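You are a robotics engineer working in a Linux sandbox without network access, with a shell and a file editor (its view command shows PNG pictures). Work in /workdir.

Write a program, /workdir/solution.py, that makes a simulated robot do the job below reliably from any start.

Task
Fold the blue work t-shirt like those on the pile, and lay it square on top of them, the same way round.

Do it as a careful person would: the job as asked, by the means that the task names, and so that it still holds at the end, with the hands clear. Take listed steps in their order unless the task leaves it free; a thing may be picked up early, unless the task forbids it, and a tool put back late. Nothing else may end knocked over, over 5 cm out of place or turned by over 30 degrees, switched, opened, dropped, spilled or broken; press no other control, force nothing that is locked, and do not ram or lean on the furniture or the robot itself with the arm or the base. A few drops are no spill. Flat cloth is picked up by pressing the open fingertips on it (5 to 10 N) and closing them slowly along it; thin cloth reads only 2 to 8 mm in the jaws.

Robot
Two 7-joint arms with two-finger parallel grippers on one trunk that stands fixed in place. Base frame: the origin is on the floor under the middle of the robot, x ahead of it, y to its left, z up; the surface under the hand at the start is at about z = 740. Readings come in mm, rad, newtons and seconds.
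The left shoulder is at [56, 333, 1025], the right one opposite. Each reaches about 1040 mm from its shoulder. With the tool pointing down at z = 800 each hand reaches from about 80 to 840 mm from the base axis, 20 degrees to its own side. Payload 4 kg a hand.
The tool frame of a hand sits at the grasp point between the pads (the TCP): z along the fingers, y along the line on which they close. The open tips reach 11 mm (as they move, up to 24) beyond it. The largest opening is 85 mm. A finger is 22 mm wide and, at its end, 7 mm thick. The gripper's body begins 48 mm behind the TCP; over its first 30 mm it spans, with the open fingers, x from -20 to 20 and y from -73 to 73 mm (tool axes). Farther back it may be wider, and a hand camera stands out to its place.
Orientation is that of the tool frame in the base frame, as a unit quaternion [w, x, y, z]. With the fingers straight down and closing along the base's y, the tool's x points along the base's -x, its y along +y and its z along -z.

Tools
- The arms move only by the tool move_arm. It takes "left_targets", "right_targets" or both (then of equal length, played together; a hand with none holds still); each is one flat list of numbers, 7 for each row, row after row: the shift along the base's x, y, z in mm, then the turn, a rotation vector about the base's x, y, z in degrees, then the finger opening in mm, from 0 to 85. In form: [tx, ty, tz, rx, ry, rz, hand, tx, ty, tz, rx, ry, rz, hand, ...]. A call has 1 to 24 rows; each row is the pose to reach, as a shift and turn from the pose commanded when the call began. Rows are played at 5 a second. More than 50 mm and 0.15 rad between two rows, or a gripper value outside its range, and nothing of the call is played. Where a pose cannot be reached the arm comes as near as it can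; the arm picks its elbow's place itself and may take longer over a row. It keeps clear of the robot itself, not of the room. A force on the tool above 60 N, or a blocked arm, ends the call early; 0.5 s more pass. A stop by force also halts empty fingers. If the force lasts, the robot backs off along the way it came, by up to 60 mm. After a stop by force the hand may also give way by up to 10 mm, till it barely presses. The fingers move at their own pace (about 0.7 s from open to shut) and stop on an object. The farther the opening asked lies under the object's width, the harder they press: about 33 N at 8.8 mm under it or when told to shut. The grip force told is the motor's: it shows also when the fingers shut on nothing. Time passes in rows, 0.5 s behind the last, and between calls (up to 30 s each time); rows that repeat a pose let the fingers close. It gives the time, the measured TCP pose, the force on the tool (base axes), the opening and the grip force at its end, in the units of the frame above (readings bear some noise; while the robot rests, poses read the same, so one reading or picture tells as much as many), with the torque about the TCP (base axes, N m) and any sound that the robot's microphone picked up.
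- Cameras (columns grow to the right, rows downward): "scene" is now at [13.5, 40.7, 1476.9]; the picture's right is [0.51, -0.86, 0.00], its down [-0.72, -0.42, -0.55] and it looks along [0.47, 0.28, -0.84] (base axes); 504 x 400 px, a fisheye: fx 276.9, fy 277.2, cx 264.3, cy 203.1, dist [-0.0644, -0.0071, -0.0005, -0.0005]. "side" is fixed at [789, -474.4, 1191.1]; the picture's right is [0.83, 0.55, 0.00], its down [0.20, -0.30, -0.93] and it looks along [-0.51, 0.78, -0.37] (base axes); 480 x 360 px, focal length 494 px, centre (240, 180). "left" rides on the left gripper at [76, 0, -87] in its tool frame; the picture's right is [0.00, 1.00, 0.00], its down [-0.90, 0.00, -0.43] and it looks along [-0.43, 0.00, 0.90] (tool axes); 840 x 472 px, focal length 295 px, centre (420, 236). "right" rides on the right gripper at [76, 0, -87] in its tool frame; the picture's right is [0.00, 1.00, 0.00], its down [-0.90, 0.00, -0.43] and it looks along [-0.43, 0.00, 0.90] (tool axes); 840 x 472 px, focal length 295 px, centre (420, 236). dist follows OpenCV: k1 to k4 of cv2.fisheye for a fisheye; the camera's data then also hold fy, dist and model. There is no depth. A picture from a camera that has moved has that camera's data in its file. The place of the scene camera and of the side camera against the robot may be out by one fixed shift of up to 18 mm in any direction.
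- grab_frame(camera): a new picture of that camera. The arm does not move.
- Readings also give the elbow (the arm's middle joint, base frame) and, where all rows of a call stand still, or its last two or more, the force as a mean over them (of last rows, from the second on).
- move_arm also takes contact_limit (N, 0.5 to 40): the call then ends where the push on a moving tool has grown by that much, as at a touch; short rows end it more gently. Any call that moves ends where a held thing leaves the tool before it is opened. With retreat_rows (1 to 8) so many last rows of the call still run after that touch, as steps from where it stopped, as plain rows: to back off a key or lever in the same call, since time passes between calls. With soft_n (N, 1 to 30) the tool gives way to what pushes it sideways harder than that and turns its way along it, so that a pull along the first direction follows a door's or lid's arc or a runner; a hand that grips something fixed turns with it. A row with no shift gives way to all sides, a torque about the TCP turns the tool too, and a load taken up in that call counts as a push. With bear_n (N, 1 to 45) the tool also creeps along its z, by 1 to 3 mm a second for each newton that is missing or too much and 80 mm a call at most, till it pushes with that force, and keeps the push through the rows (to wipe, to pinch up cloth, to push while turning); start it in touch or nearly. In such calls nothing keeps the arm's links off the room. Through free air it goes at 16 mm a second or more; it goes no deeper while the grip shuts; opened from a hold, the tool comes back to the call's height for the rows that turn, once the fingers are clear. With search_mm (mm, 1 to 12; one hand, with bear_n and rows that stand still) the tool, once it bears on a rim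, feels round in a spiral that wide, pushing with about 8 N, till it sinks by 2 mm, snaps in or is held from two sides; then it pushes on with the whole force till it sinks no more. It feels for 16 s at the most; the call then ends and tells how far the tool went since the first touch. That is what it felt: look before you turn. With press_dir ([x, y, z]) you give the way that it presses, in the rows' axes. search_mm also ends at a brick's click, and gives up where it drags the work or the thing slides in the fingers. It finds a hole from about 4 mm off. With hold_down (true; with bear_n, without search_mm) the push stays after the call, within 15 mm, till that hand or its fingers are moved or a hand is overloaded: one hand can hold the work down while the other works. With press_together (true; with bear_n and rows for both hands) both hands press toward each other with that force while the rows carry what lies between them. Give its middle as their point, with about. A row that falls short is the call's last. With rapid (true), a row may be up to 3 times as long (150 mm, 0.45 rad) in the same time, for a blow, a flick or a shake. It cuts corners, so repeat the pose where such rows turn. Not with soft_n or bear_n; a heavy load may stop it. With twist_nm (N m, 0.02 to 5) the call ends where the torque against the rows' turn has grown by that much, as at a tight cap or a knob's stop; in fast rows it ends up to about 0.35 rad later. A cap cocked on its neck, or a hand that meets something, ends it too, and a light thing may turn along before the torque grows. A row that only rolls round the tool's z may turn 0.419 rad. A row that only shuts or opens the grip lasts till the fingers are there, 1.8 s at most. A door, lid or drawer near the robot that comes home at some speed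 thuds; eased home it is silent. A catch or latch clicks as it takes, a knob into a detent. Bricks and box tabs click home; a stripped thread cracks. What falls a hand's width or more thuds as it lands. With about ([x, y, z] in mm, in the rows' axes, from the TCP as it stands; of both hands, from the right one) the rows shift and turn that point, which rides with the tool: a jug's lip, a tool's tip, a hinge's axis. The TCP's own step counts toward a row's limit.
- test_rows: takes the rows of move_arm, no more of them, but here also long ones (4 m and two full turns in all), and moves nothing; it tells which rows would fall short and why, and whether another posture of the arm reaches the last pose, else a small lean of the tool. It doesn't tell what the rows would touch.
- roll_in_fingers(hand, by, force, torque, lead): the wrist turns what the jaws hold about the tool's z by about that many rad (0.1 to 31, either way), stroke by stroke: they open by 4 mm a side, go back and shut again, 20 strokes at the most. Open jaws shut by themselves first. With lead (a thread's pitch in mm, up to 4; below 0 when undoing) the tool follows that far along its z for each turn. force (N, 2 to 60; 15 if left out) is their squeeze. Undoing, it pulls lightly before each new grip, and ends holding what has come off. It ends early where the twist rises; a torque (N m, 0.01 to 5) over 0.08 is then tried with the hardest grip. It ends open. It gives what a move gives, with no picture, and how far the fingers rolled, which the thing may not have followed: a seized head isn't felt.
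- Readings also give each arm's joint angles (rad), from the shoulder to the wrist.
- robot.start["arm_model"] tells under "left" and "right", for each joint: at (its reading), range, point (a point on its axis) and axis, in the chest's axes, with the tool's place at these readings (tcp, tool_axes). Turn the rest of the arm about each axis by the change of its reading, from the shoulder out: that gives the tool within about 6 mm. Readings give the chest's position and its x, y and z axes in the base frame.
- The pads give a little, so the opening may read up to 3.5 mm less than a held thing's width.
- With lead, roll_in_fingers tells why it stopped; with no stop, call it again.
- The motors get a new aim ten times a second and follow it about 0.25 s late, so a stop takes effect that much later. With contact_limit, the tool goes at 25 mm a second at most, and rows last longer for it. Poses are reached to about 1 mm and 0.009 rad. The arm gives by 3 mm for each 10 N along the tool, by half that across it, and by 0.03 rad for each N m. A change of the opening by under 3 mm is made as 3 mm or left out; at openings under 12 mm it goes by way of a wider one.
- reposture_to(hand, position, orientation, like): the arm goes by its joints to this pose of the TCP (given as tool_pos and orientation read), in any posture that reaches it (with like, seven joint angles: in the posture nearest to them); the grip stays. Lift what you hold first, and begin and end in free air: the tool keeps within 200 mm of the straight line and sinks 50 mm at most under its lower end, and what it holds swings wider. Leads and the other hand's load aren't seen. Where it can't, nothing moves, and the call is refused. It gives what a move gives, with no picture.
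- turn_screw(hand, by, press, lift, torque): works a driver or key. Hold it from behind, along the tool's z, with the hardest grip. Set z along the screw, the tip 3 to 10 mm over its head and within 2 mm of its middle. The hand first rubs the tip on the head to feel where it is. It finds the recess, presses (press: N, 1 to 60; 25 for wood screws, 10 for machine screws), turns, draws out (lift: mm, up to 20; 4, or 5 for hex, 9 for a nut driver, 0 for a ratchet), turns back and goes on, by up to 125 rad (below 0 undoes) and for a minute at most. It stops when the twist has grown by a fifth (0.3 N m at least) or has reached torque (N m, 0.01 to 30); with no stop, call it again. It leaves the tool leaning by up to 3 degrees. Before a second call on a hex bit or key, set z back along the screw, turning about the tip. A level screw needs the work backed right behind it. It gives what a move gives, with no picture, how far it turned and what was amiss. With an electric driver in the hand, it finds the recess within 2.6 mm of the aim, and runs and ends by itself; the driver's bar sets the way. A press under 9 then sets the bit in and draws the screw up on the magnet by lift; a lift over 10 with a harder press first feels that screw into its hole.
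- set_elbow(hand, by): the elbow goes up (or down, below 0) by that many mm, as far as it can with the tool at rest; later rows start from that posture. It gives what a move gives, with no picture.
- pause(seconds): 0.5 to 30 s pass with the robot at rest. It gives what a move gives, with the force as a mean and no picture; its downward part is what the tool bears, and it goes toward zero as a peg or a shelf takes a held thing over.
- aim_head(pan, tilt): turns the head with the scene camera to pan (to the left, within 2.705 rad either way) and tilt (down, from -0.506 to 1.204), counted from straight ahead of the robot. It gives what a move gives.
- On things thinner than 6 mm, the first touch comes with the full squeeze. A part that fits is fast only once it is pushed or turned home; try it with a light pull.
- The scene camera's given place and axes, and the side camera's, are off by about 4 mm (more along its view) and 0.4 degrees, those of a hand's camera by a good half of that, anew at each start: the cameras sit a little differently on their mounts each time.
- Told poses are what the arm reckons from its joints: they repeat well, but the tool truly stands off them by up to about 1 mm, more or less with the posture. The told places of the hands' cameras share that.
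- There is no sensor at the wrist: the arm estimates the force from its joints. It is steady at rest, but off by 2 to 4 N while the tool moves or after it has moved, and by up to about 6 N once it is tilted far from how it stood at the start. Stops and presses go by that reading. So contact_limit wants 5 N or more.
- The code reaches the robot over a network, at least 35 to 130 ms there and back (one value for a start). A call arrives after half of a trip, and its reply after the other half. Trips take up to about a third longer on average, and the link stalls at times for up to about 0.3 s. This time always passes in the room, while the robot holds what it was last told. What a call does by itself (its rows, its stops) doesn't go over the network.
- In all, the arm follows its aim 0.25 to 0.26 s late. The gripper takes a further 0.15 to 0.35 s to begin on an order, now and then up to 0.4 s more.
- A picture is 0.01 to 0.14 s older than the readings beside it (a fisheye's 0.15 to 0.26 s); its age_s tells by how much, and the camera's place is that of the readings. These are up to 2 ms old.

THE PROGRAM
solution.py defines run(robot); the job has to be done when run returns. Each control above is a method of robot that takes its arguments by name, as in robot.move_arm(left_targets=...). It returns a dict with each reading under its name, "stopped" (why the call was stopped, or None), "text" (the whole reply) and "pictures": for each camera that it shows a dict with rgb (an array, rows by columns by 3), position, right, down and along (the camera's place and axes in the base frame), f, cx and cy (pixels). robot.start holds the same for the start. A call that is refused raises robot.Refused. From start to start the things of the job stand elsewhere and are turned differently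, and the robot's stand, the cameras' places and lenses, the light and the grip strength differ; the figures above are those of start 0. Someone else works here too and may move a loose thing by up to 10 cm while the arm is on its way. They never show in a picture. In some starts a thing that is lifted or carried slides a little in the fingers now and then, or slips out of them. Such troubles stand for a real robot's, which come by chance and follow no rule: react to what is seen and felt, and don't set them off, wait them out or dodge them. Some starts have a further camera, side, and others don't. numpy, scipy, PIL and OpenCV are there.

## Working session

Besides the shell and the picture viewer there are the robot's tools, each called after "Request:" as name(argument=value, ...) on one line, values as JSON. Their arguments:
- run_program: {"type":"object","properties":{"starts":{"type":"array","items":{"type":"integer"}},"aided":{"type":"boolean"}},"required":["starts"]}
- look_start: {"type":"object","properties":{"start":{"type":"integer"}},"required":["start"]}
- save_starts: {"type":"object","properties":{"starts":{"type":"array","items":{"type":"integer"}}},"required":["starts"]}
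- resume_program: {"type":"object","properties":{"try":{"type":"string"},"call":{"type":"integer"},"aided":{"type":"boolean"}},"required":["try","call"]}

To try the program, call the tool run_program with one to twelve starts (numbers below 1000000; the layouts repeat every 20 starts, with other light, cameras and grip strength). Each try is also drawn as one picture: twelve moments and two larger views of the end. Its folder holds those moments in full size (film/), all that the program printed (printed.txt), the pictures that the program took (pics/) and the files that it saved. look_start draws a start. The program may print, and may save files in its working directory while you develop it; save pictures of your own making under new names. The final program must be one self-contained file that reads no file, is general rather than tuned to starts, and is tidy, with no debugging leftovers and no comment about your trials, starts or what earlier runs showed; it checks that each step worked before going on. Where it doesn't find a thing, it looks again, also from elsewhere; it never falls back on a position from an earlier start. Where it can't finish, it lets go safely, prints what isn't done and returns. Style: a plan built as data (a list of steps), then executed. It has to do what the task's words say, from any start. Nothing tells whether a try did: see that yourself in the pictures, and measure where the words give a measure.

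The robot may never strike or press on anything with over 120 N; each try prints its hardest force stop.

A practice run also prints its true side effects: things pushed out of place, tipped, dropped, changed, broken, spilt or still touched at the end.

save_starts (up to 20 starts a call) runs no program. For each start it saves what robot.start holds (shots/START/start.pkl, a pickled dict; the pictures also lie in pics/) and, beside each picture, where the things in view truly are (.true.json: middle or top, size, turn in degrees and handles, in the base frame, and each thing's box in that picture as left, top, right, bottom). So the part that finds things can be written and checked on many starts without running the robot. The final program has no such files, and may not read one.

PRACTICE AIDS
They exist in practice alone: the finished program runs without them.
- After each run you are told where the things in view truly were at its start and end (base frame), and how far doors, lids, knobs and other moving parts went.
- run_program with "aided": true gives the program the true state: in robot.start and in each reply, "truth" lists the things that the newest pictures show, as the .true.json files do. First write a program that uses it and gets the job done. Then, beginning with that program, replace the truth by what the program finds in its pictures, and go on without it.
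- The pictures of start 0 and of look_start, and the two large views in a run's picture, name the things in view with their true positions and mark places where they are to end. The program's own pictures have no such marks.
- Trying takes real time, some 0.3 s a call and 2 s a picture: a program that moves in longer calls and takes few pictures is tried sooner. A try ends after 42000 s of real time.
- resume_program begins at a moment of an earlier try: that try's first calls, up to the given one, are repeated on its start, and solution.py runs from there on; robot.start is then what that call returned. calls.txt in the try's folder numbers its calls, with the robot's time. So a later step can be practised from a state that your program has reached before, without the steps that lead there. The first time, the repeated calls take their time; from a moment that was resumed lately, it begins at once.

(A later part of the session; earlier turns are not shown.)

View /workdir/v/m.png

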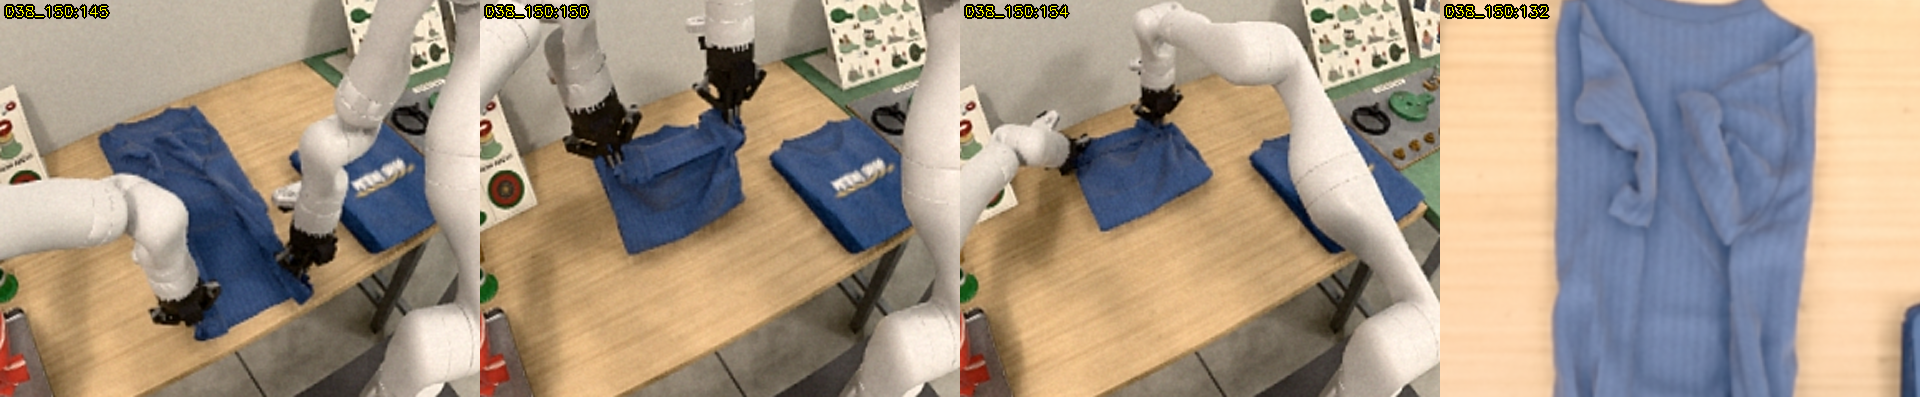

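```bash
cd /workdir && cat src/a_base.py src/b_vision.py src/c_steps.py > solution.py && cmp solution.py old/solution_034.py && wc -l src/*.py && cat src/c_steps.py
```

```text
  308 src/a_base.py
  137 src/b_vision.py
  582 src/c_steps.py
   47 src/dev_tail.py
   13 src/t_survey.py
    1 src/variants.py
 1088 total


# ------------------------------------------------------------------ handwork

Grip = namedtuple("Grip", "place yaw tilt", defaults=(0.0,))


class Job:
    """What is known of the table, and the moves that the steps are made of."""

    def __init__(self, robot):
        self.arms = Arms(robot)
        self.table = NOMINAL_TABLE
        self.open_x = 500.0         # hands move sideways only nearer than this
        self.near = self.far = self.left = self.right = self.middle = self.room = None
        self.pile = self.pile_top = self.stack = None
        self.pile_heading = 0.0     # as it was found
        self.pushed = 0.0           # how far the pile has been pushed to its left
        self.view = self.shirt = None
        self.heading = 0.0          # from the shirt's hem or fold toward its collar
        self.faults = []

    def way_out(self, hand):
        x, y, z = self.arms.tip(hand)
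        ways = [Way(np.array([x, y, max(z, self.table + 120)]))]
        return ways + [Way(np.array([self.open_x, y, max(z, self.table + 220)]))] * int(x > self.open_x)

    def way_in(self, hand, place, yaw, opening):
        ways = self.way_out(hand)
        if np.linalg.norm(self.arms.tip(hand)[:2] - place) < 200:
            ways = ways[:1]
        elif place[0] > self.open_x:
            ways.append(Way(np.array([self.open_x, place[1], self.table + 220]), yaw, opening))
        return ways + [Way(lifted(place, self.table + 120), yaw, opening)]

    def take_pictures(self, y):
        """Two pictures from high over the table, of its near and of its far half."""
        arms, ends = self.arms, {"left": parked("left"), "right": looking(y, 6)}
        arms.move({hand: self.way_out(hand) + [end] for hand, end in ends.items()})
        for hand, end in ends.items():
            if arms.is_wound_up(hand):
                arms.unwind(hand, end)
        near_half = arms.picture("right")
        arms.move({"right": looking(y, 28)})
        return [near_half, arms.picture("right")]

    def see_shirt(self):
        frame, length, width = self.pile
        corners = frame.at(np.array([-1, -1, 1, 1]) * (length / 2 + 12) + 6, np.array([-1, 1, 1, -1]) * (width / 2 + 10))
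        for y in self.middle + self.pushed / 2 + np.array([-60, -260, 140]):
            view = TopView(self.take_pictures(y), self.table + 5)
            found = blobs(view.cloth & ~view.hidden_by(corners, self.pile_top), 15000)
            if found:
                self.view, self.shirt = view, Shape(found[0])
                return self.shirt
        raise Trouble("the shirt is not to be seen")

    def see_pile(self, frame, top):
        """The outline of the pile around a rough frame."""
        for y in frame.origin[1] + np.array([0, 80]):
            view = TopView(self.take_pictures(y), top - 10)
            for mask in blobs(view.cloth & ~grown(self.shirt.mask, 10) if self.shirt else view.cloth, 50000):
                box = Shape(mask).box(frame)
                if 300 < box.length < 460 and 220 < box.width < 360:
                    self.view = view
                    return box
        raise Trouble("the pile's outline is not to be seen")

    def is_unmoved(self, hand, place):
        """Whether the hand's camera sees the cloth around a place as it was at the last look."""
        before, now = self.view.cloth, TopView([self.arms.picture(hand)], self.view.level)
        around = (np.linalg.norm(GRID - place, axis=-1) < 55) & now.seen & ~(grown(before, 14) & grown(~before, 14))
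        return (before != now.cloth)[around].sum() <= 0.3 * around.sum()

    def set_down(self, grips, opening, freedom=45, thickness=0.0, force=7, check=True):
        """Brings the open fingertips down on places and presses them on."""
        arms, ends = self.arms, {}
        for hand, grip in grips.items():
            tip = lifted(grip.place, self.table + thickness + 7 - shortening(opening))
            pose, yaw = (level_pose(hand, tip, grip.yaw, freedom, grip.tilt) if freedom
                         else (natural_pose(hand, tip, grip.yaw), grip.yaw))
            sag = np.abs(pose.as_matrix()[2, :2]) @ [11, opening / 2 + 3]
            ends[hand] = Way(tip + [0, 0, sag], yaw, opening, pose)
        arms.move({hand: self.way_in(hand, end.tip[:2], end.yaw, opening) for hand, end in ends.items()})
        if check and not all(self.is_unmoved(hand, grip.place) for hand, grip in grips.items()):
            raise Trouble("the shirt has been moved")
        arms.move({hand: [end._replace(tip=end.tip + [0, 0, 25]), end] for hand, end in ends.items()})
        arms.press(grips, force)

    def feel_height(self, place, about):
        arms = self.arms
        arms.move({"right": self.way_in("right", place, 0, 36) + [Way(lifted(place, about + 22))]})
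        if not arms.touch_down("right", self.table - 30):
            raise Trouble("the hand found nothing under it")
        arms.press(["right"], 5)
        return arms.tip("right")[2]

    def take(self, grip_for, hands, opening, least=1.2, **setting):
        """Presses the open fingertips on the cloth and closes them along it; a hand that gets too little tries wider."""
        arms = self.arms
        for attempt in range(3):
            wide = opening + 12 * attempt
            self.set_down({hand: grip_for(hand, wide) for hand in hands}, wide, check=attempt == 0, **setting)
            arms.shut_slowly(hands, 7)
            stuck = [hand for hand in hands if arms.squeeze(hand) < 12]
            if stuck:       # the fingers can only close up once they are off the table
                arms.move({hand: arms.shifted(hand, [0, 0, 8]) for hand in stuck}, rest=2)
            empty = [hand for hand in hands if arms.width(hand) < max(least - 0.4 * attempt, 1.2)]
            arms.holding |= set(hands) - set(empty)
            if not empty:
                return
            arms.set_fingers(empty, opening)
            hands = empty
        raise Trouble("the cloth did not come into the fingers")

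    def pinch(self, grips, opening=38):
        """Pinches the cloth up at given places, and farther inside if that fails."""
        def grip_for(hand, wide):
            place, yaw, _ = grips[hand]
            return Grip(place + 0.75 * (wide - opening) * unit(self.shirt.centre - place), yaw)
        self.take(grip_for, list(grips), opening)

    def take_edges(self, spots, yaw, opening, tilt, least):
        """Takes all layers at the edge ahead of each hand's frame, with one finger just beyond that edge."""
        def grip_for(hand, wide):
            spot = spots[hand]
            beyond = self.shirt.reach(spot.at(0, [-10, 0, 10]), spot.u).max() + 8
            if spot.u[0] < -0.5:
                beyond = min(beyond, (self.near + 6 - spot.origin[0]) / spot.u[0])
            return Grip(spot.at(beyond - wide / 2), yaw, tilt * np.sign(wrapped(yaw - spot.angle)))
        self.take(grip_for, HANDS, opening, least, freedom=9, thickness=3, force=8)

    def release(self, hands, opening=34, brush=(0, 0), aside=(0, 0)):
        """Opens the fingers, brushes along the cloth, rises and steps aside."""
        self.arms.set_fingers(hands, opening)
        self.arms.move({hand: [Way(self.arms.tip(hand) + lifted(shift, z)) for shift, z in
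                               ((brush, 0), (brush, 85), (aside, 120))] for hand in hands})

    def carry(self, path, half, yaw=None, skew=0.0, **options):
        """Moves both hands side by side along (frame, z, slope) entries.

        With skew the left hand holds that much more cloth than the mean, and the right one that much less.
        It is made up for in the direction of the slope, which is 0 ahead and 90 upward.
        """
        def way(side, frame, z, slope=90):
            ahead, up = side * skew * toward(slope)
            return Way(lifted(frame.at(ahead, side * half), z + up), None if yaw is None else frame.angle + yaw)
        self.arms.move({hand: [way(SIDE[hand], *entry) for entry in path] for hand in HANDS}, **options)

    def fold_over(self, targets, height=20, **leaving):
        """Takes what the hands hold over in an arch to the targets, and lets go."""
        ways = {}
        for hand, target in targets.items():
            start, end = self.arms.tip(hand), lifted(target, self.table + height)
            end[2] = max(end[2], self.table + clearance(natural_pose(hand, end, self.arms.at[hand].yaw)))
            rise = np.array([0, 0, 8 + 0.38 * np.linalg.norm(end - start)])
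            ways[hand] = [Way(start + share * (end - start) + up * rise)
                          for share, up in ((0.1, 0.32), (0.5, 1), (0.88, 0.36), (1, 0))]
        self.arms.move(ways, step=32)
        self.release(targets, **leaving)

    def slide(self, grips, frames, opening):
        """Presses the fingertips on the cloth and slides it from the first frame through the others."""
        arms, start = self.arms, frames[0]
        self.set_down(grips, opening, freedom=0, thickness=5, force=5)
        frames = [one.part_way(other, share) for one, other in zip(frames, frames[1:])
                  for share in np.linspace(0, 1, 2 + int(abs(other.angle - one.angle) / 16))[1:]]
        arms.move({hand: [Way(lifted(frame.at(*start.local(grip.place)), arms.tip(hand)[2]),
                              grip.yaw + frame.angle - start.angle) for frame in frames]
                   for hand, grip in grips.items()}, step=28, bear_n=5, press_dir=DOWN)
        arms.move({hand: arms.raised(hand, 90) for hand in grips})

    def push_pile(self, shift):
        """Pushes the pile that far to its left (or right) with the sides of the open fingers."""
        arms, side = self.arms, np.sign(shift)
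        box, frame = self.stack or self.pile, Frame(self.pile.frame.origin, self.pile_heading)
        frame = frame.moved(0, frame.local(box.frame.origin)[1])

        def beside(v):
            tip = lifted(frame.at(0, v), self.table - 2)
            return Way(tip, frame.angle - 90, 85, level_pose("right", tip, frame.angle - 90, 0, pitch=-15 * side)[0])
        for gap in (23, 34, 44):
            start = -side * (box.width / 2 + gap)
            entry = beside(start)
            arms.move({"right": self.way_in("right", entry.tip[:2], entry.yaw, 85)
                       + [entry._replace(tip=lifted(entry.tip, self.pile_top + 20))]})
            arms.touch_down("right", self.table - 2)
            if arms.tip("right")[2] < self.table + 16:
                break
        else:
            raise Trouble("the fingers did not get down beside the pile")
        end = shift - side * (self.pile.width / 2 + 11)
        arms.move({"right": [beside(v) for v in np.linspace(start, end, 2 + int(abs(shift) / 55))[1:]]}, step=14)
        back = lifted(-side * 10 * frame.v, 0)
        arms.move({"right": [arms.shifted("right", back), Way(arms.tip("right") + back + [0, 0, 110])]})
        seen = self.see_pile(frame.moved(0, shift), self.pile_top)
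        self.pushed += frame.local(seen.frame.origin)[1]
        return seen

    def let_go(self):
        """Lays down what is still held, on the free table if it hangs high, and takes the hands away."""
        arms, held = self.arms, sorted(self.arms.holding)
        free = [hand for hand in HANDS if hand not in held]
        arms.holding.clear()
        with suppress(Trouble):
            if free and held:
                arms.set_fingers(free, 40)
                arms.move({hand: self.way_out(hand) + [parked(hand)] for hand in free})
            if any(arms.tip(hand)[2] > self.table + 280 for hand in held):
                y = self.middle + self.pushed / 2
                places = {hand: (self.near + 250, y + SIDE[hand] * 130 * (len(held) - 1)) for hand in held}
                arms.move({hand: Way(lifted(place, arms.tip(hand)[2])) for hand, place in places.items()})
            if held:
                arms.move({hand: arms.raised(hand, min(self.pile_top + 15 - arms.tip(hand)[2], 0)) for hand in held})
        with suppress(Trouble):
            arms.set_fingers(HANDS, 40)
            arms.move({hand: self.way_out(hand) for hand in HANDS})


# --------------------------------------------------------------------- steps

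LENGTH = 678.0              # of the shirt pulled straight, from its hem to the tips of its collar
BODY = 235.0                # from its middle line to a side seam
HANG = 630.0                # from the grips at the hem to the shoulders
LAY = 605.0                 # how far the hands come back as they lay the shirt out
BITE = 30.0                 # what the grip at the hem and the bend of the fold take of the length
# The hands' ways as they open the heap: from the table's near edge, from its middle, and over it.
OPENING = {"left": [(100, 268, 438), (20, 340, 590), (330, 270, 300), (390, 208, 138), (390, 208, 28)],
           "right": [(100, -152, 438), (20, -230, 550), (350, -260, 250), (440, -265, 150), (455, -265, 80)]}
# What the laid-out shirt covers, from the middle of its collar.
OUTLINE = np.array([(-30, 225), (-90, 265), (-160, 265), (-240, 265), (-290, 235), (-420, 230),
                    (-30, -225), (-110, -282), (-220, -282), (-290, -238), (-420, -238)], float)


def survey(job):
    """Finds the pile by its print, feels the heights, and maps the free table."""
    arms = job.arms
    ahead = np.mean([arms.robot.start[hand + "_tool_pos"][1] for hand in HANDS])
    arms.unwind("left", parked("left"))
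    arms.unwind("right", looking(ahead, 6))
    for y in ahead + np.array([0, -400, 400]):
        view = TopView(job.take_pictures(y), job.table + 30)
        logos = blobs(grown(view.logo, 10), 4000)
        if logos:
            break
    else:
        raise Trouble("the pile is not to be seen")
    rough = Frame(GRID[logos[0]].mean(axis=0), 0)
    job.pile_top = job.feel_height(rough.origin, job.table + 80)
    frame, length, width = job.pile = job.see_pile(rough, job.pile_top)
    job.pile_heading = frame.angle
    job.right = frame.at(np.array([-length / 2, length / 2]), width / 2 + 8)[:, 1].max()
    job.middle = job.right + 330
    heap = job.see_shirt()
    top, rows = Shape(job.view.surface_around(heap.mask)), np.arange(-60, 61, 10.0)
    job.room = top.depth
    job.near, job.far = (heap.centre[0] + way * np.median(top.reach(Frame(heap.centre, 0).at(0, rows), [way, 0]))
                         for way in (-1, 1))
    job.left = job.middle + np.median(top.reach(Frame((job.near, job.middle), 0).at(np.arange(50, 250, 10.0)), [0, 1]))
    job.middle, job.open_x = (job.left + job.right) / 2, job.near + 400
    bare = Shape(top.mask & ~heap.mask & (GRID[..., 0] < job.open_x))
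    job.table = job.feel_height(bare.points[np.argmax(bare.depth[bare.mask])], job.table + 10)
    job.see_shirt()


def is_spread(shirt):
    """Whether the shirt lies drawn out, with the two corners of its hem toward the robot."""
< truncated lines 276-286 >
...ht": Grip(heap.farthest(angle - 125, 11), 0)}, 40)
    origin = np.array([job.near, job.middle, job.table])
    job.arms.move({hand: [job.arms.raised(hand, 180)] + [Way(origin + point) for point in path[:2]]
                   for hand, path in OPENING.items()}, rest=2)
    job.arms.move({hand: [Way(origin + point) for point in path[2:]] for hand, path in OPENING.items()})
    job.release(HANDS, 40)
    if not is_spread(job.see_shirt()):
        raise Trouble("the hem does not lie open")


def hem_travel(job):
    """How far the hem has to go up for the fold to leave the length of those on the pile."""
    return 2 * (LENGTH - BITE - job.pile.length - 4)


def landing(job):
    """Where the collar can come down: as far out as the arms reach and the things around allow."""
    best, best_worth = None, -np.inf
    for x in np.arange(min(job.near + 50 + LAY, job.far - 30), job.near + 400, -10):
        for y in job.middle + np.arange(-160, 61, 5):
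            frame = Frame((x, y), heading((LAY, min(y - job.right - 255, 0))))
            gap = job.room[cell_of(frame.at(*OUTLINE.T))].min()
            reached = (all(distance(hand, frame.at(0, SIDE[hand] * 200)) < 965 for hand in HANDS)
                       and distance("left", frame.at(NEAREST_X + hem_travel(job) - x, 95)) < 1005)
            worth = x + 2 * min(gap, 35) - 0.01 * abs(y - job.middle) - 300 * (gap == 0)
            if reached and worth > best_worth:
                best, best_worth = frame, worth
    if best is None:
        raise Trouble("there is no room to lay out the shirt")
    return best


def is_flat(shirt):
    """Whether the body has its full width and both sleeves are out."""
    frame, _ = shirt.spine()
    sleeves, body = frame.at(np.arange(-250, -90, 10.0)), frame.at(np.arange(-440, -290, 10.0))
    return all(shirt.reach(sleeves, side * frame.v).max() > 245 and np.median(shirt.reach(body, side * frame.v)) > 200
               for side in (1, -1))


def lay_face_down(job):
    """Lifts the shirt by its hem and lays it toward the robot, collar first; once more if it is not flat then."""
    for _ in range(2):
        if not is_spread(job.shirt):
            raise Trouble("the hem does not lie open", back_to=open_by_sleeves)
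        corners = job.shirt.corners(0)
        angle = heading(np.subtract(*corners)) - 90
        job.take_edges({hand: Frame(corner, angle).moved(30, -SIDE[hand] * 60, turn=SIDE[hand] * 90)
                        for hand, corner in zip(HANDS, corners)}, angle, 48, tilt=4, least=2.7)
        start, land = Frame(np.mean([job.arms.tip(hand) for hand in HANDS], axis=0), angle), landing(job)
        half = BODY - 42
        job.carry([(start.part_way(land, share), job.table + z)
                   for share, z in ((0.28, 240), (0.66, 575), (0.9, HANG + 105), (1, HANG + 45))], half, rest=5)
        end = max(-LAY, (NEAREST_X - land.at(0, -half)[0]) / land.u[0])
        job.carry([(land.moved(u), job.table + z) for u, z in
                   ((-5, HANG + 12), (end + 100, end + LAY + 120), (end, end + LAY + 15))], half, step=38)
        job.release(HANDS)
        shirt = job.see_shirt()
        if is_flat(shirt) or land.at(end)[0] < job.near + 20:
            break
    if (job.view.logo & shirt.mask).sum() * CELL ** 2 > 1000:
        raise Trouble("the shirt lies face up")
    if shirt.area < 380 * shirt.spine()[1] or shirt.spine()[1] < 400:
        raise Trouble("the shirt does not lie flat")


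def fold_in(job, frame, about, spread, half, room=45, forward=0.0):
    """Folds in what stands out beyond half from a frame's axis, near a place along it. Tells whether anything did."""
    places = GRID[(job.shirt.depth > 22) & (job.room > room)]
    u, v = frame.local(places).T
    grips, targets = {}, {}
    for hand, side in SIDE.items():
        too_far = np.linalg.norm(places - SHOULDER[hand][:2], axis=1) > 900
        best = np.argmax(side * v - (u - about) ** 2 / spread - 1000 * too_far)
        excess = side * v[best] + 22 - half
        if excess > 20:
            grips[hand] = Grip(places[best], -20 * side)
            target = frame.at(u[best] + forward, v[best] - side * max(2 * (excess - 28), excess + 15))
            targets[hand] = np.maximum(target, [NEAREST_X, -np.inf])
    if grips:
        job.pinch(grips)
        for hand, target in targets.items():
            job.fold_over({hand: target}, aside=SIDE[hand] * 150 * frame.v + np.clip(-330 - about, -80, 80) * frame.u)
        job.see_shirt()
    return bool(grips)


def check_sides(job, first, last, excess):
    """Makes sure that the sides stand out by no more than excess between two shares of the length from the collar."""
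    frame, length = job.shirt.spine()
    along = frame.at(-length * np.linspace(first, last, 30))
    if max(job.shirt.reach(along, side * frame.v).max() for side in (1, -1)) > job.pile.width / 2 + excess:
        raise Trouble("a side still stands out")


def widest(job, first, last):
    """Where the shirt is widest between two shares of its length, and how much wider than the pile it is there."""
    frame, length = job.shirt.spine()
    along = -length * np.linspace(first, last, 40)
    widths = sum(job.shirt.reach(frame.at(along), side * frame.v) for side in (1, -1))
    return along[np.argmax(widths)], widths.max() - job.pile.width


def half_width(job):
    """How far from the middle line the sides are folded; the folds spread a little as they settle."""
    return job.pile.width / 2 - 8


def fold_sleeves(job):
    """Folds in the sleeves about the line from the middle of the hem to the middle of the collar."""
    frame, _ = job.shirt.spine()
    offset = job.shirt.collar_offset(frame)
    fold_in(job, frame.moved(0, offset, heading((LENGTH, offset))), -160, 150, half_width(job), room=60, forward=8)
    check_sides(job, 0.1, 0.3, 70)


def slide_up(job):
    """Slides the shirt away by its shoulders if its hem hangs over the table's edge."""
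    frame, length = job.shirt.spine()
    by = job.near + 20 + LENGTH - frame.origin[0]
    if frame.at(-length)[0] > job.near + 16 or by < 25:
        return
    place = frame.at(by - 120)
    hand = min(HANDS, key=lambda hand: distance(hand, place))
    job.slide({hand: Grip(frame.at(-120), bearing(hand, place))}, [frame, frame.moved(by)], 85)
    if job.see_shirt().spine()[1] < LENGTH - 70:
        raise Trouble("the hem has not come up on the table")


def fold_lower_sides(job):
    """Folds in the sides near the hem, and pulls their seams straight on the way."""
    frame, length = job.shirt.spine()
    fold_in(job, frame, 60 - length, 60, half_width(job) - 8, forward=-30)
    check_sides(job, 0.85, 0.95, 50)


def draw_in_seams(job):
    """Takes the side seams, which lie on top now, farther in where the sides bulge between the sleeves and the hem."""
    (frame, length), half = job.shirt.spine(), half_width(job)
    waist = frame.moved(-0.53 * length)
    edges = job.shirt.across(waist, 0, 140)
    bulging = {hand: edge for hand, edge in zip(HANDS, edges) if edge > half + 9 and edges.sum() > job.pile.width + 4}
    for hand, edge in bulging.items():
        side, near_seam = SIDE[hand], min(2 * edge - BODY + 45, edge - 22)
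        job.pinch({hand: Grip(waist.at(0, side * near_seam), -20 * side)})
        job.fold_over({hand: waist.at(0, side * (near_seam - 2 * (edge - half) - 10))}, aside=side * 180 * waist.v)
    if bulging:
        job.see_shirt()


def tuck_in(job):
    """Takes in whatever still sticks out at the sides."""
    for _ in range(2):
        about, excess = widest(job, 0.08, 0.95)
        if excess < 20 or not fold_in(job, job.shirt.spine()[0], about, 300, half_width(job)):
            return
    if widest(job, 0.08, 0.95)[1] > 60:
        raise Trouble("a side still stands out")


def fold_in_half(job):
    """Draws the hem taut toward the robot and folds it up below the collar."""
    arms, (frame, length) = job.arms, job.shirt.spine()
    if length > job.pile.length + 60:
        sides = {u: job.shirt.across(frame, u, 40) for u in (-100, 50 - length)}
        chest, hem = (frame.at(u, (left - right) / 2) for u, (left, right) in sides.items())
        frame, half = Frame(chest, heading(chest - hem)).moved(100), max(sides[50 - length].mean() - 24, 85)
        job.heading = frame.angle
        job.take_edges({hand: frame.moved(80 - length, side * half, turn=180) for hand, side in SIDE.items()},
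                       frame.angle - 90, 52, tilt=5, least=2.4)
        held = np.mean([frame.local(arms.tip(hand))[0] for hand in HANDS])
        travel = hem_travel(job) - 1.5 * max(held + length - 18, 0)     # less for a hem that is held farther in
        nearest = (NEAREST_X - frame.at(0, np.array([-half, half]))[:, 0].min()) / frame.u[0]
        farthest = next(u for u in np.arange(0, -500, -5.0) if distance("left", frame.at(u, half)) < 1005)
        taut = max(min(held - 100, farthest - travel), nearest)
        job.carry([(frame.moved(taut), job.table + 14)], half, step=28)
        slack = max(np.clip(LENGTH - length, 0, 35) - (held - taut), 0)
        end = min(taut + travel - slack, farthest)
        job.fold_over({hand: frame.at(end, side * half) for hand, side in SIDE.items()}, height=30,
                      brush=22 * frame.u, aside=22 * frame.u)
        job.see_shirt()
    if abs(pack(job).length - job.pile.length) > 60:
        raise Trouble("the folded shirt has not the length of those on the pile")


def pack(job):
    return job.shirt.box(Frame(job.shirt.centre, job.heading))


def pile_shift(job, reach=1005):
    """How far the pile has to come to the left for both hands to reach over its far end."""
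    frame, length, _ = job.pile
    return next(shift for shift in np.arange(0, 700, 10.0)
                if distance("left", frame.at(length / 2 + 25, shift + 105)) < reach)


def turn_round(job):
    """Turns the folded shirt on the table, a quarter at a time, till its collar lies toward the robot."""
    last_y = min(job.right + max(255, pile_shift(job) + 215), job.left - 165)
    y = min(last_y, job.left - 255)
    quarters = [([Frame((job.near + 250, y), -90)], (-115, 90), (95, -90)),
                ([Frame((job.near + 185, at), -180) for at in sorted({y, last_y})], (-115, -90), (95, 90))]
    for goals, left, right in quarters:
        if job.heading > goals[0].angle + 20:
            frame = pack(job).frame
            job.slide({"left": Grip(frame.at(*left), 45), "right": Grip(frame.at(*right), 45)}, [frame] + goals, 40)
            job.heading = goals[0].angle
            job.see_shirt()
            if abs(pack(job).length - job.pile.length) > 60:
                raise Trouble("the shirt has not turned as it should")


def bring_pile_near(job):
    """Looks at the pile again, and pushes it toward the shirt if the left hand cannot reach over it."""
    job.pile = job.see_pile(job.pile.frame, job.pile_top)
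    gap = job.pile.frame.local(job.shirt.points)[:, 1].min() - job.pile.width / 2
    shift = min(pile_shift(job), gap - 35)
    if shift > 0:
        job.pile = job.push_pile(shift + 10)
        job.see_shirt()
    if pile_shift(job, 1060) > 0:
        raise Trouble("the pile is out of reach")


def lay_on_pile(job):
    """Lifts the folded shirt by its fold and lays it on the pile, collar first and face up."""
    arms, (frame, length, width) = job.arms, pack(job)
    fold, half = frame.moved(-length / 2, turn=180), min(width / 2 - 35, 100)
    with suppress(Trouble):     # leaves room for the left arm to reach across
        arms.unwind("right", arms.at["right"], RIGHT_ELBOW_OUT)
    job.take_edges({hand: fold.moved(-80, side * half) for hand, side in SIDE.items()}, fold.angle - 90, 52, tilt=11, least=5)
    left, right = (fold.local(arms.tip(hand))[0] for hand in HANDS)
    start, skew = fold.moved((left + right) / 2), np.clip((left - right) / 2, -12, 12)
    hang = np.clip(length, job.pile.length - 20, job.pile.length + 30) - 14
    end = job.pile.frame.moved(7 - hang / 2)
    over, top = end.moved(hang + 15), job.pile_top
    job.carry([(start.moved(-10), job.table + 90, 20), (start.moved(-60), job.table + 260, 60),
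               (start.moved(-60), top + hang + 34), (over.moved(-10), top + hang + 34), (over, top + hang + 24)],
              half + 2, -90, skew, step=40, rest=3)
    job.carry([(over.moved(-3), top + hang), (end.moved(60), top + 72, 150), (end, top + 15, 180)],
              half + 2, -90, skew, step=35)
    job.release(HANDS, 40)
    job.shirt, job.pile_top = None, top + 20


def check_pile(job):
    """Makes sure that the shirt lies face up on the pile, with its edges on the pile's."""
    frame, length, width = job.pile
    job.stack = job.see_pile(frame, job.pile_top)
    ends = np.array([[-1, 1, 0, 0], [0, 0, -1, 1]]) / 2
    edges = frame.local(job.stack.frame.at(*(ends * [[job.stack.length], [job.stack.width]])))
    off = np.abs(edges.T * np.abs(2 * ends) - ends * [[length], [width]]).max()
    if off > 25:
        job.faults.append("an edge of the shirt lies %.0f mm off the pile's" % off)
    if (job.view.logo & (np.linalg.norm(GRID - frame.origin, axis=-1) < 130)).sum() * CELL ** 2 < 1000:
        job.faults.append("the shirt's print does not show on top")


def put_pile_back(job):
    for _ in range(3):
        if abs(job.pushed) < 25:
            return
        job.stack = job.push_pile(8 * np.sign(job.pushed) - job.pushed)
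    raise Trouble("the pile does not go back to its place")


PLAN = [
    ("find the pile, the shirt and the free table", survey),
    ("open the shirt by its sleeves", open_by_sleeves),
    ("lay it out face down", lay_face_down),
    ("fold in the sleeves", fold_sleeves),
    ("bring the hem on to the table", slide_up),
    ("fold in the lower sides", fold_lower_sides),
    ("draw the side seams straight", draw_in_seams),
    ("tuck in what sticks out", tuck_in),
    ("fold it in half", fold_in_half),
    ("turn it round on the table", turn_round),
    ("bring the pile within reach", bring_pile_near),
    ("lay the shirt on the pile", lay_on_pile),
    ("check how it lies", check_pile),
    ("put the pile back in its place", put_pile_back),
]
RETRIES, MOST_SETBACKS = 2, 5


def run(robot):
    job, setbacks, index, upset = Job(robot), Counter(), 0, False
    steps = [step for _, step in PLAN]
    while index < len(PLAN):
        name, step = PLAN[index]
        print("step:", name)
        try:
            if upset and 0 < index <= steps.index(lay_on_pile):
                job.see_shirt()
            step(job)
            index, upset = index + 1, False
        except Trouble as trouble:
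            print("trouble:", trouble)
            setbacks[name] += 1
            job.let_go()
            if setbacks[name] > RETRIES or sum(setbacks.values()) > MOST_SETBACKS:
                break
            index, upset = steps.index(trouble.back_to or step), True
    left_over = job.faults + [name for name, _ in PLAN[index:]]
    print("not done: " + "; ".join(left_over) if left_over else "done")
```

```bash
cd /workdir && cat src/a_base.py
```

```text
"""Fold the crumpled t-shirt like those on the pile and lay it on top of them.

The shirt is opened by its sleeves, laid out face down by its hem, folded in at
the sides and in half, turned on the table, and carried by its fold to the pile,
where it comes down face up.

Places are those of the fingertips in the base frame, in mm. Angles are in degrees.
"""
from collections import Counter, namedtuple
from contextlib import suppress

import cv2
import numpy as np
from scipy import ndimage, stats
from scipy.spatial.transform import Rotation, Slerp

HANDS = ("left", "right")
SIDE = {"left": 1, "right": -1}

# The robot.
SHOULDER = {"left": np.array([60.0, 330, 1025]), "right": np.array([60.0, -330, 1025])}
UPPER_ARM, FOREARM, HAND = 421.0, 314.0, 332.0
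TIP = 22.0                  # from the TCP to the ends of nearly shut fingers
NEAREST_X = 230.0           # a low hand comes no closer to the trunk than this
EASY_POSTURE = [0, 0.4, 0, 1.4, 0, 1.3, 0]
RIGHT_ELBOW_OUT = [-1.0, 0.5, -1.0, 1.3, 0.3, 1.6, 0]
TOOL_DOWN = Rotation.from_quat([1, 0, 0, 0])
NOMINAL_TABLE = 740.0
DOWN = [0, 0, -1]


class Trouble(Exception):
    """A step did not work. If back_to names an earlier step, the work goes on from there."""

    def __init__(self, why, back_to=None):
        super().__init__(why)
        self.back_to = back_to


# ------------------------------------------------------------------ geometry

def unit(vector):
    return np.asarray(vector, float) / np.linalg.norm(vector)


def heading(vector):
    return np.degrees(np.arctan2(vector[1], vector[0]))


def toward(angle):
    return np.array([np.cos(np.radians(angle)), np.sin(np.radians(angle))])


def wrapped(angle):
    return (angle + 180) % 360 - 180


def lifted(place, z):
    return np.array([place[0], place[1], z], float)


class Frame:
    """A place and a heading on the table: u runs along the heading, v to its left."""

    def __init__(self, origin, angle):
        self.origin, self.angle = np.array(origin[:2], float), angle
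        self.u, self.v = toward(angle), toward(angle + 90)

    def at(self, u, v=0.0):
        return self.origin + np.multiply.outer(u, self.u) + np.multiply.outer(v, self.v)

    def local(self, points):
        return (np.asarray(points)[..., :2] - self.origin) @ np.c_[self.u, self.v]

    def moved(self, u, v=0.0, turn=0.0):
        return Frame(self.at(u, v), self.angle + turn)

    def part_way(self, other, share):
        return Frame(self.origin + share * (other.origin - self.origin), self.angle + share * (other.angle - self.angle))


def shortening(opening):
    """How far the ends of the fingers fall short of TIP at an opening."""
    return 55 - np.sqrt(57 ** 2 - (opening / 2 - 5) ** 2)


def bearing(hand, place):
    return heading(np.asarray(place)[:2] - SHOULDER[hand][:2])


def distance(hand, place):
    return np.linalg.norm(np.asarray(place)[:2] - SHOULDER[hand][:2])


def needed_lean(hand, tip):
    """The least lean of the tool, away from the shoulder, that lets the arm reach the tip."""
    lean = np.radians(np.arange(-40, 112, 0.25))
    out = distance(hand, tip) - HAND * np.sin(lean)
    up = tip[2] - SHOULDER[hand][2] + HAND * np.cos(lean)
    span = np.hypot(out, up)
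    opening = np.arccos(np.clip((span ** 2 + FOREARM ** 2 - UPPER_ARM ** 2) / (2 * span * FOREARM), -1, 1))
    wrist_bend = np.arctan2(up, out) - opening - lean + np.pi / 2
    cost = (0.05 * np.abs(np.degrees(lean)) + np.maximum(span - 700, 0) + np.maximum(300 - span, 0)
            + 300 * np.maximum(np.abs(wrist_bend) - 1.8, 0))
    return np.degrees(lean[np.argmin(cost)])


def leaning(direction, lean):
    """The turn that swings a hanging tool's tip toward a heading."""
    return Rotation.from_rotvec(np.radians(lean) * lifted(toward(direction - 90), 0))


def natural_pose(hand, tip, yaw):
    """Fingers down, the camera toward yaw, leaning only as far as the reach asks.

    Where a hand comes close in front of the other arm's shoulder, its wrist stays farther out.
    """
    ahead = np.clip((-SIDE[hand] * tip[1] - 50) / 150, 0, 1) * np.clip(330 - tip[0], 0, 130)
    under_wrist = tip + np.array([ahead, 0, 0])
    return (leaning(180, np.degrees(ahead / HAND)) * leaning(bearing(hand, under_wrist), needed_lean(hand, under_wrist))
            * pitched(yaw, 0))


def pitched(yaw, pitch, tilt=0.0):
    """Pitch swings the tip toward yaw; tilt swings it to the left of that, along the line of closing."""
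    angles = np.stack(np.broadcast_arrays(yaw, -pitch, tilt), -1)
    return Rotation.from_euler("ZYX", angles, degrees=True) * TOOL_DOWN


def clearance(pose):
    """How high the fingertips have to be for the gripper's body to stay off the table."""
    return np.abs(pose.as_matrix()[2]) @ [20, 73, -70] + 4


def level_pose(hand, tip, yaw, freedom, tilt=0.0, pitch=0.0):
    """A pose near yaw and pitch that reaches the tip with both fingertips level but for the tilt, and its yaw."""
    yaws, pitches = (grid.ravel() for grid in np.meshgrid(yaw + np.arange(-freedom, freedom + 1, 3.0),
                                                          np.arange(-60, 61, 1.0)))
    poses = pitched(yaws, pitches, tilt)
    span = np.linalg.norm(tip - poses.apply([0, 0, HAND]) - SHOULDER[hand], axis=-1)
    cost = (np.abs(pitches - pitch) + np.maximum(np.abs(pitches) - 25, 0) + 0.4 * np.abs(yaws - yaw)
            + 10 * np.maximum(span - 712, 0) + 10 * np.maximum(280 - span, 0))
    best = np.argmin(cost)
    return poses[best], yaws[best]


# -------------------------------------------------------------------- motion

# A waypoint; what is left out stays. Without a pose the tool takes its natural one.
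Way = namedtuple("Way", "tip yaw opening pose", defaults=(None,) * 4)


class Arms:
    """Moves the fingertips through waypoints and keeps track of what they hold."""

    def __init__(self, robot):
        self.robot, self.reading = robot, robot.start
        self.at = {}
        self.holding = set()
        for hand in HANDS:
            tip, pose = self.measured(hand)
            self.at[hand] = Way(tip, heading(pose.apply([1, 0, 0])), min(85.0, self.width(hand)), pose)

    def _call(self, control, **arguments):
        try:
            return getattr(self.robot, control)(**arguments)
        except self.robot.Refused as refusal:
            raise Trouble("the robot refused %s (%s)" % (control, refusal)) from refusal

    def measured(self, hand):
        w, x, y, z = self.reading[hand + "_orientation"]
        pose = Rotation.from_quat([x, y, z, w])
        return np.array(self.reading[hand + "_tool_pos"], float) + pose.apply([0, 0, TIP]), pose

    def width(self, hand):
        return self.reading[hand + "_grip_width"]

    def squeeze(self, hand):
        return self.reading[hand + "_finger_force"]

    def tip(self, hand):
        return self.at[hand].tip

    def shifted(self, hand, shift):
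        return Way(self.tip(hand) + shift, pose=self.at[hand].pose)

    def raised(self, hand, by):
        return Way(self.tip(hand) + [0, 0, by])

    def _take_measured(self, hand):
        tip, pose = self.measured(hand)
        self.at[hand] = self.at[hand]._replace(tip=tip, pose=pose)

    @staticmethod
    def _leg(hand, start, way, shares):
        """Points on the way from one waypoint to the next: tips, yaws, openings and poses."""
        end = [old if new is None else new for old, new in zip(start[:3], way[:3])]
        tips, yaws, openings = (old + np.multiply.outer(shares, np.subtract(new, old)) for old, new in zip(start, end))
        natural = Rotation.concatenate([natural_pose(hand, tip, yaw) for tip, yaw in zip(tips, yaws)])
        first = (start.pose * natural[0].inv()).as_rotvec()
        last = np.zeros(3) if way.pose is None else (way.pose * natural[-1].inv()).as_rotvec()
        return Way(tips, yaws, openings, Rotation.from_rotvec(first + np.outer(shares, last - first)) * natural)

    def _rows(self, ways, step):
        """Cuts the hands' ways into rows of equal number, none longer than step."""
        rows = {hand: [self.at[hand]] for hand in ways}
        shares = np.linspace(0, 1, 25)
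        for i in range(max(map(len, ways.values()))):
            legs = {hand: self._leg(hand, rows[hand][-1], way[min(i, len(way) - 1)], shares) for hand, way in ways.items()}
            effort = np.full(len(shares) - 1, 1e-6)
            for tips, _, _, poses in legs.values():
                effort = np.max([effort, (poses[1:] * poses[:-1].inv()).magnitude() / 0.13,
                                 np.linalg.norm(np.diff(tips - poses.apply([0, 0, TIP]), axis=0), axis=1) / step], axis=0)
            done = np.r_[0, np.cumsum(effort)]
            count = max(1, int(np.ceil(done[-1] - 1e-3)))
            cuts = np.interp(np.arange(1, count + 1) / count * done[-1], done, shares)
            for hand, leg in legs.items():
                for share, pose in zip(cuts, Slerp(shares, leg.pose)(cuts)):
                    rows[hand].append(Way(*(part[0] + share * (part[-1] - part[0]) for part in leg[:3]), pose))
        return {hand: way[1:] for hand, way in rows.items()}

    def _targets(self, hand, ways):
        now = self.at[hand]
        origin = now.tip - now.pose.apply([0, 0, TIP])
        numbers = [np.r_[way.tip - way.pose.apply([0, 0, TIP]) - origin,
                         (way.pose * now.pose.inv()).as_rotvec(degrees=True),
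                         np.clip(way.opening, 0, 85)] for way in ways]
        return np.round(numbers, 3).ravel().tolist()

    def _play(self, rows, **options):
        self.reading = self._call("move_arm", **options,
                                  **{hand + "_targets": self._targets(hand, ways) for hand, ways in rows.items()})
        stopped = self.reading["stopped"]
        gaps = np.max([[np.linalg.norm(self.measured(hand)[0] - way.tip) for way in ways]
                       for hand, ways in rows.items()], axis=0)
        for hand, ways in rows.items():
            self.at[hand] = ways[np.argmin(gaps) if stopped else -1]
            if stopped or "bear_n" in options or gaps[-1] > 12:
                self._take_measured(hand)
        lost = {hand for hand in self.holding if self.width(hand) < 0.4}
        if lost:
            self.holding -= lost
            raise Trouble("the cloth slipped from the %s hand" % " and the ".join(sorted(lost)))
        if stopped and "left the tool" in stopped:      # only cloth that clung to the fingers has come off
            return self.move({hand: ways[np.argmin(gaps):] for hand, ways in rows.items()}, **options)
        if "contact_limit" not in options and (stopped or gaps[-1] > 40):
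            raise Trouble("an arm did not get through (%s)" % (stopped or "%.0f mm short" % gaps[-1]))
        return bool(stopped)

    def move(self, ways, step=45.0, rest=0, **options):
        """Plays the hands' waypoints together. Tells whether a touch ended the move."""
        rows = self._rows({hand: way if isinstance(way, list) else [way] for hand, way in ways.items()}, step)
        rows = {hand: way + way[-1:] * rest for hand, way in rows.items()}
        return any(self._play({hand: way[i:i + 24] for hand, way in rows.items()}, **options)
                   for i in range(0, max(map(len, rows.values())), 24))

    def set_fingers(self, hands, opening, **options):
        if opening > 0:
            self.holding -= set(hands)
        self._play({hand: [self.at[hand]._replace(opening=opening)] for hand in hands}, **options)

    def press(self, hands, force):
        """Lets fingertips that are close over a surface sink till they bear on it."""
        self._play({hand: [self.at[hand]] * 3 for hand in hands}, bear_n=force, press_dir=DOWN)

    def shut_slowly(self, hands, force):
        """Shuts the pressing fingers along the surface; the hand rises as they grow longer."""
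        rows = {}
        for hand in hands:
            now = self.at[hand]
            rows[hand] = [now._replace(opening=opening, tip=now.tip + [0, 0, shortening(now.opening) - shortening(opening)])
                          for opening in now.opening * np.array([0.8, 0.6, 0.4, 0.2, 0, 0])]
        self._play(rows, bear_n=force, press_dir=DOWN)
        if any(self.width(hand) > 11 for hand in hands):
            self._play({hand: [self.at[hand]] * 2 for hand in hands}, bear_n=force, press_dir=DOWN)

    def touch_down(self, hand, lowest):
        """Lowers the hand till it touches. Tells whether it did."""
        return self.move({hand: self.shifted(hand, [0, 0, lowest - self.tip(hand)[2]])}, step=10, contact_limit=5)

    def unwind(self, hand, way, posture=EASY_POSTURE):
        """Brings an empty hand to a waypoint by its joints, as near to a posture as it can."""
        pose = natural_pose(hand, way.tip, way.yaw) if way.pose is None else way.pose
        x, y, z, w = pose.as_quat().tolist()
        self.reading = self._call("reposture_to", hand=hand, position=(way.tip - pose.apply([0, 0, TIP])).tolist(),
                                  orientation=[w, x, y, z], like=posture)
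        self.at[hand] = self.at[hand]._replace(yaw=way.yaw)
        self._take_measured(hand)

    def is_wound_up(self, hand):
        joints = self.reading[hand + "_joint angles"]
        return max(abs(joints[0]), abs(joints[2]), abs(joints[4])) > 2 or joints[1] < -0.6

    def picture(self, camera):
        return self._call("grab_frame", camera=camera)["pictures"][camera]


def parked(hand):
    return Way(lifted(SHOULDER[hand][:2] + 430 * toward(40 * SIDE[hand]), 1100), 0)


def looking(y, pitch):
    """The right hand high over the table, with its camera facing down."""
    pose = pitched(0, pitch)
    wrist = SHOULDER["right"] + [260, np.clip(y - SHOULDER["right"][1], -400, 400), 505]
    return Way(wrist + pose.apply([0, 0, HAND]), 0, 85, pose)
```

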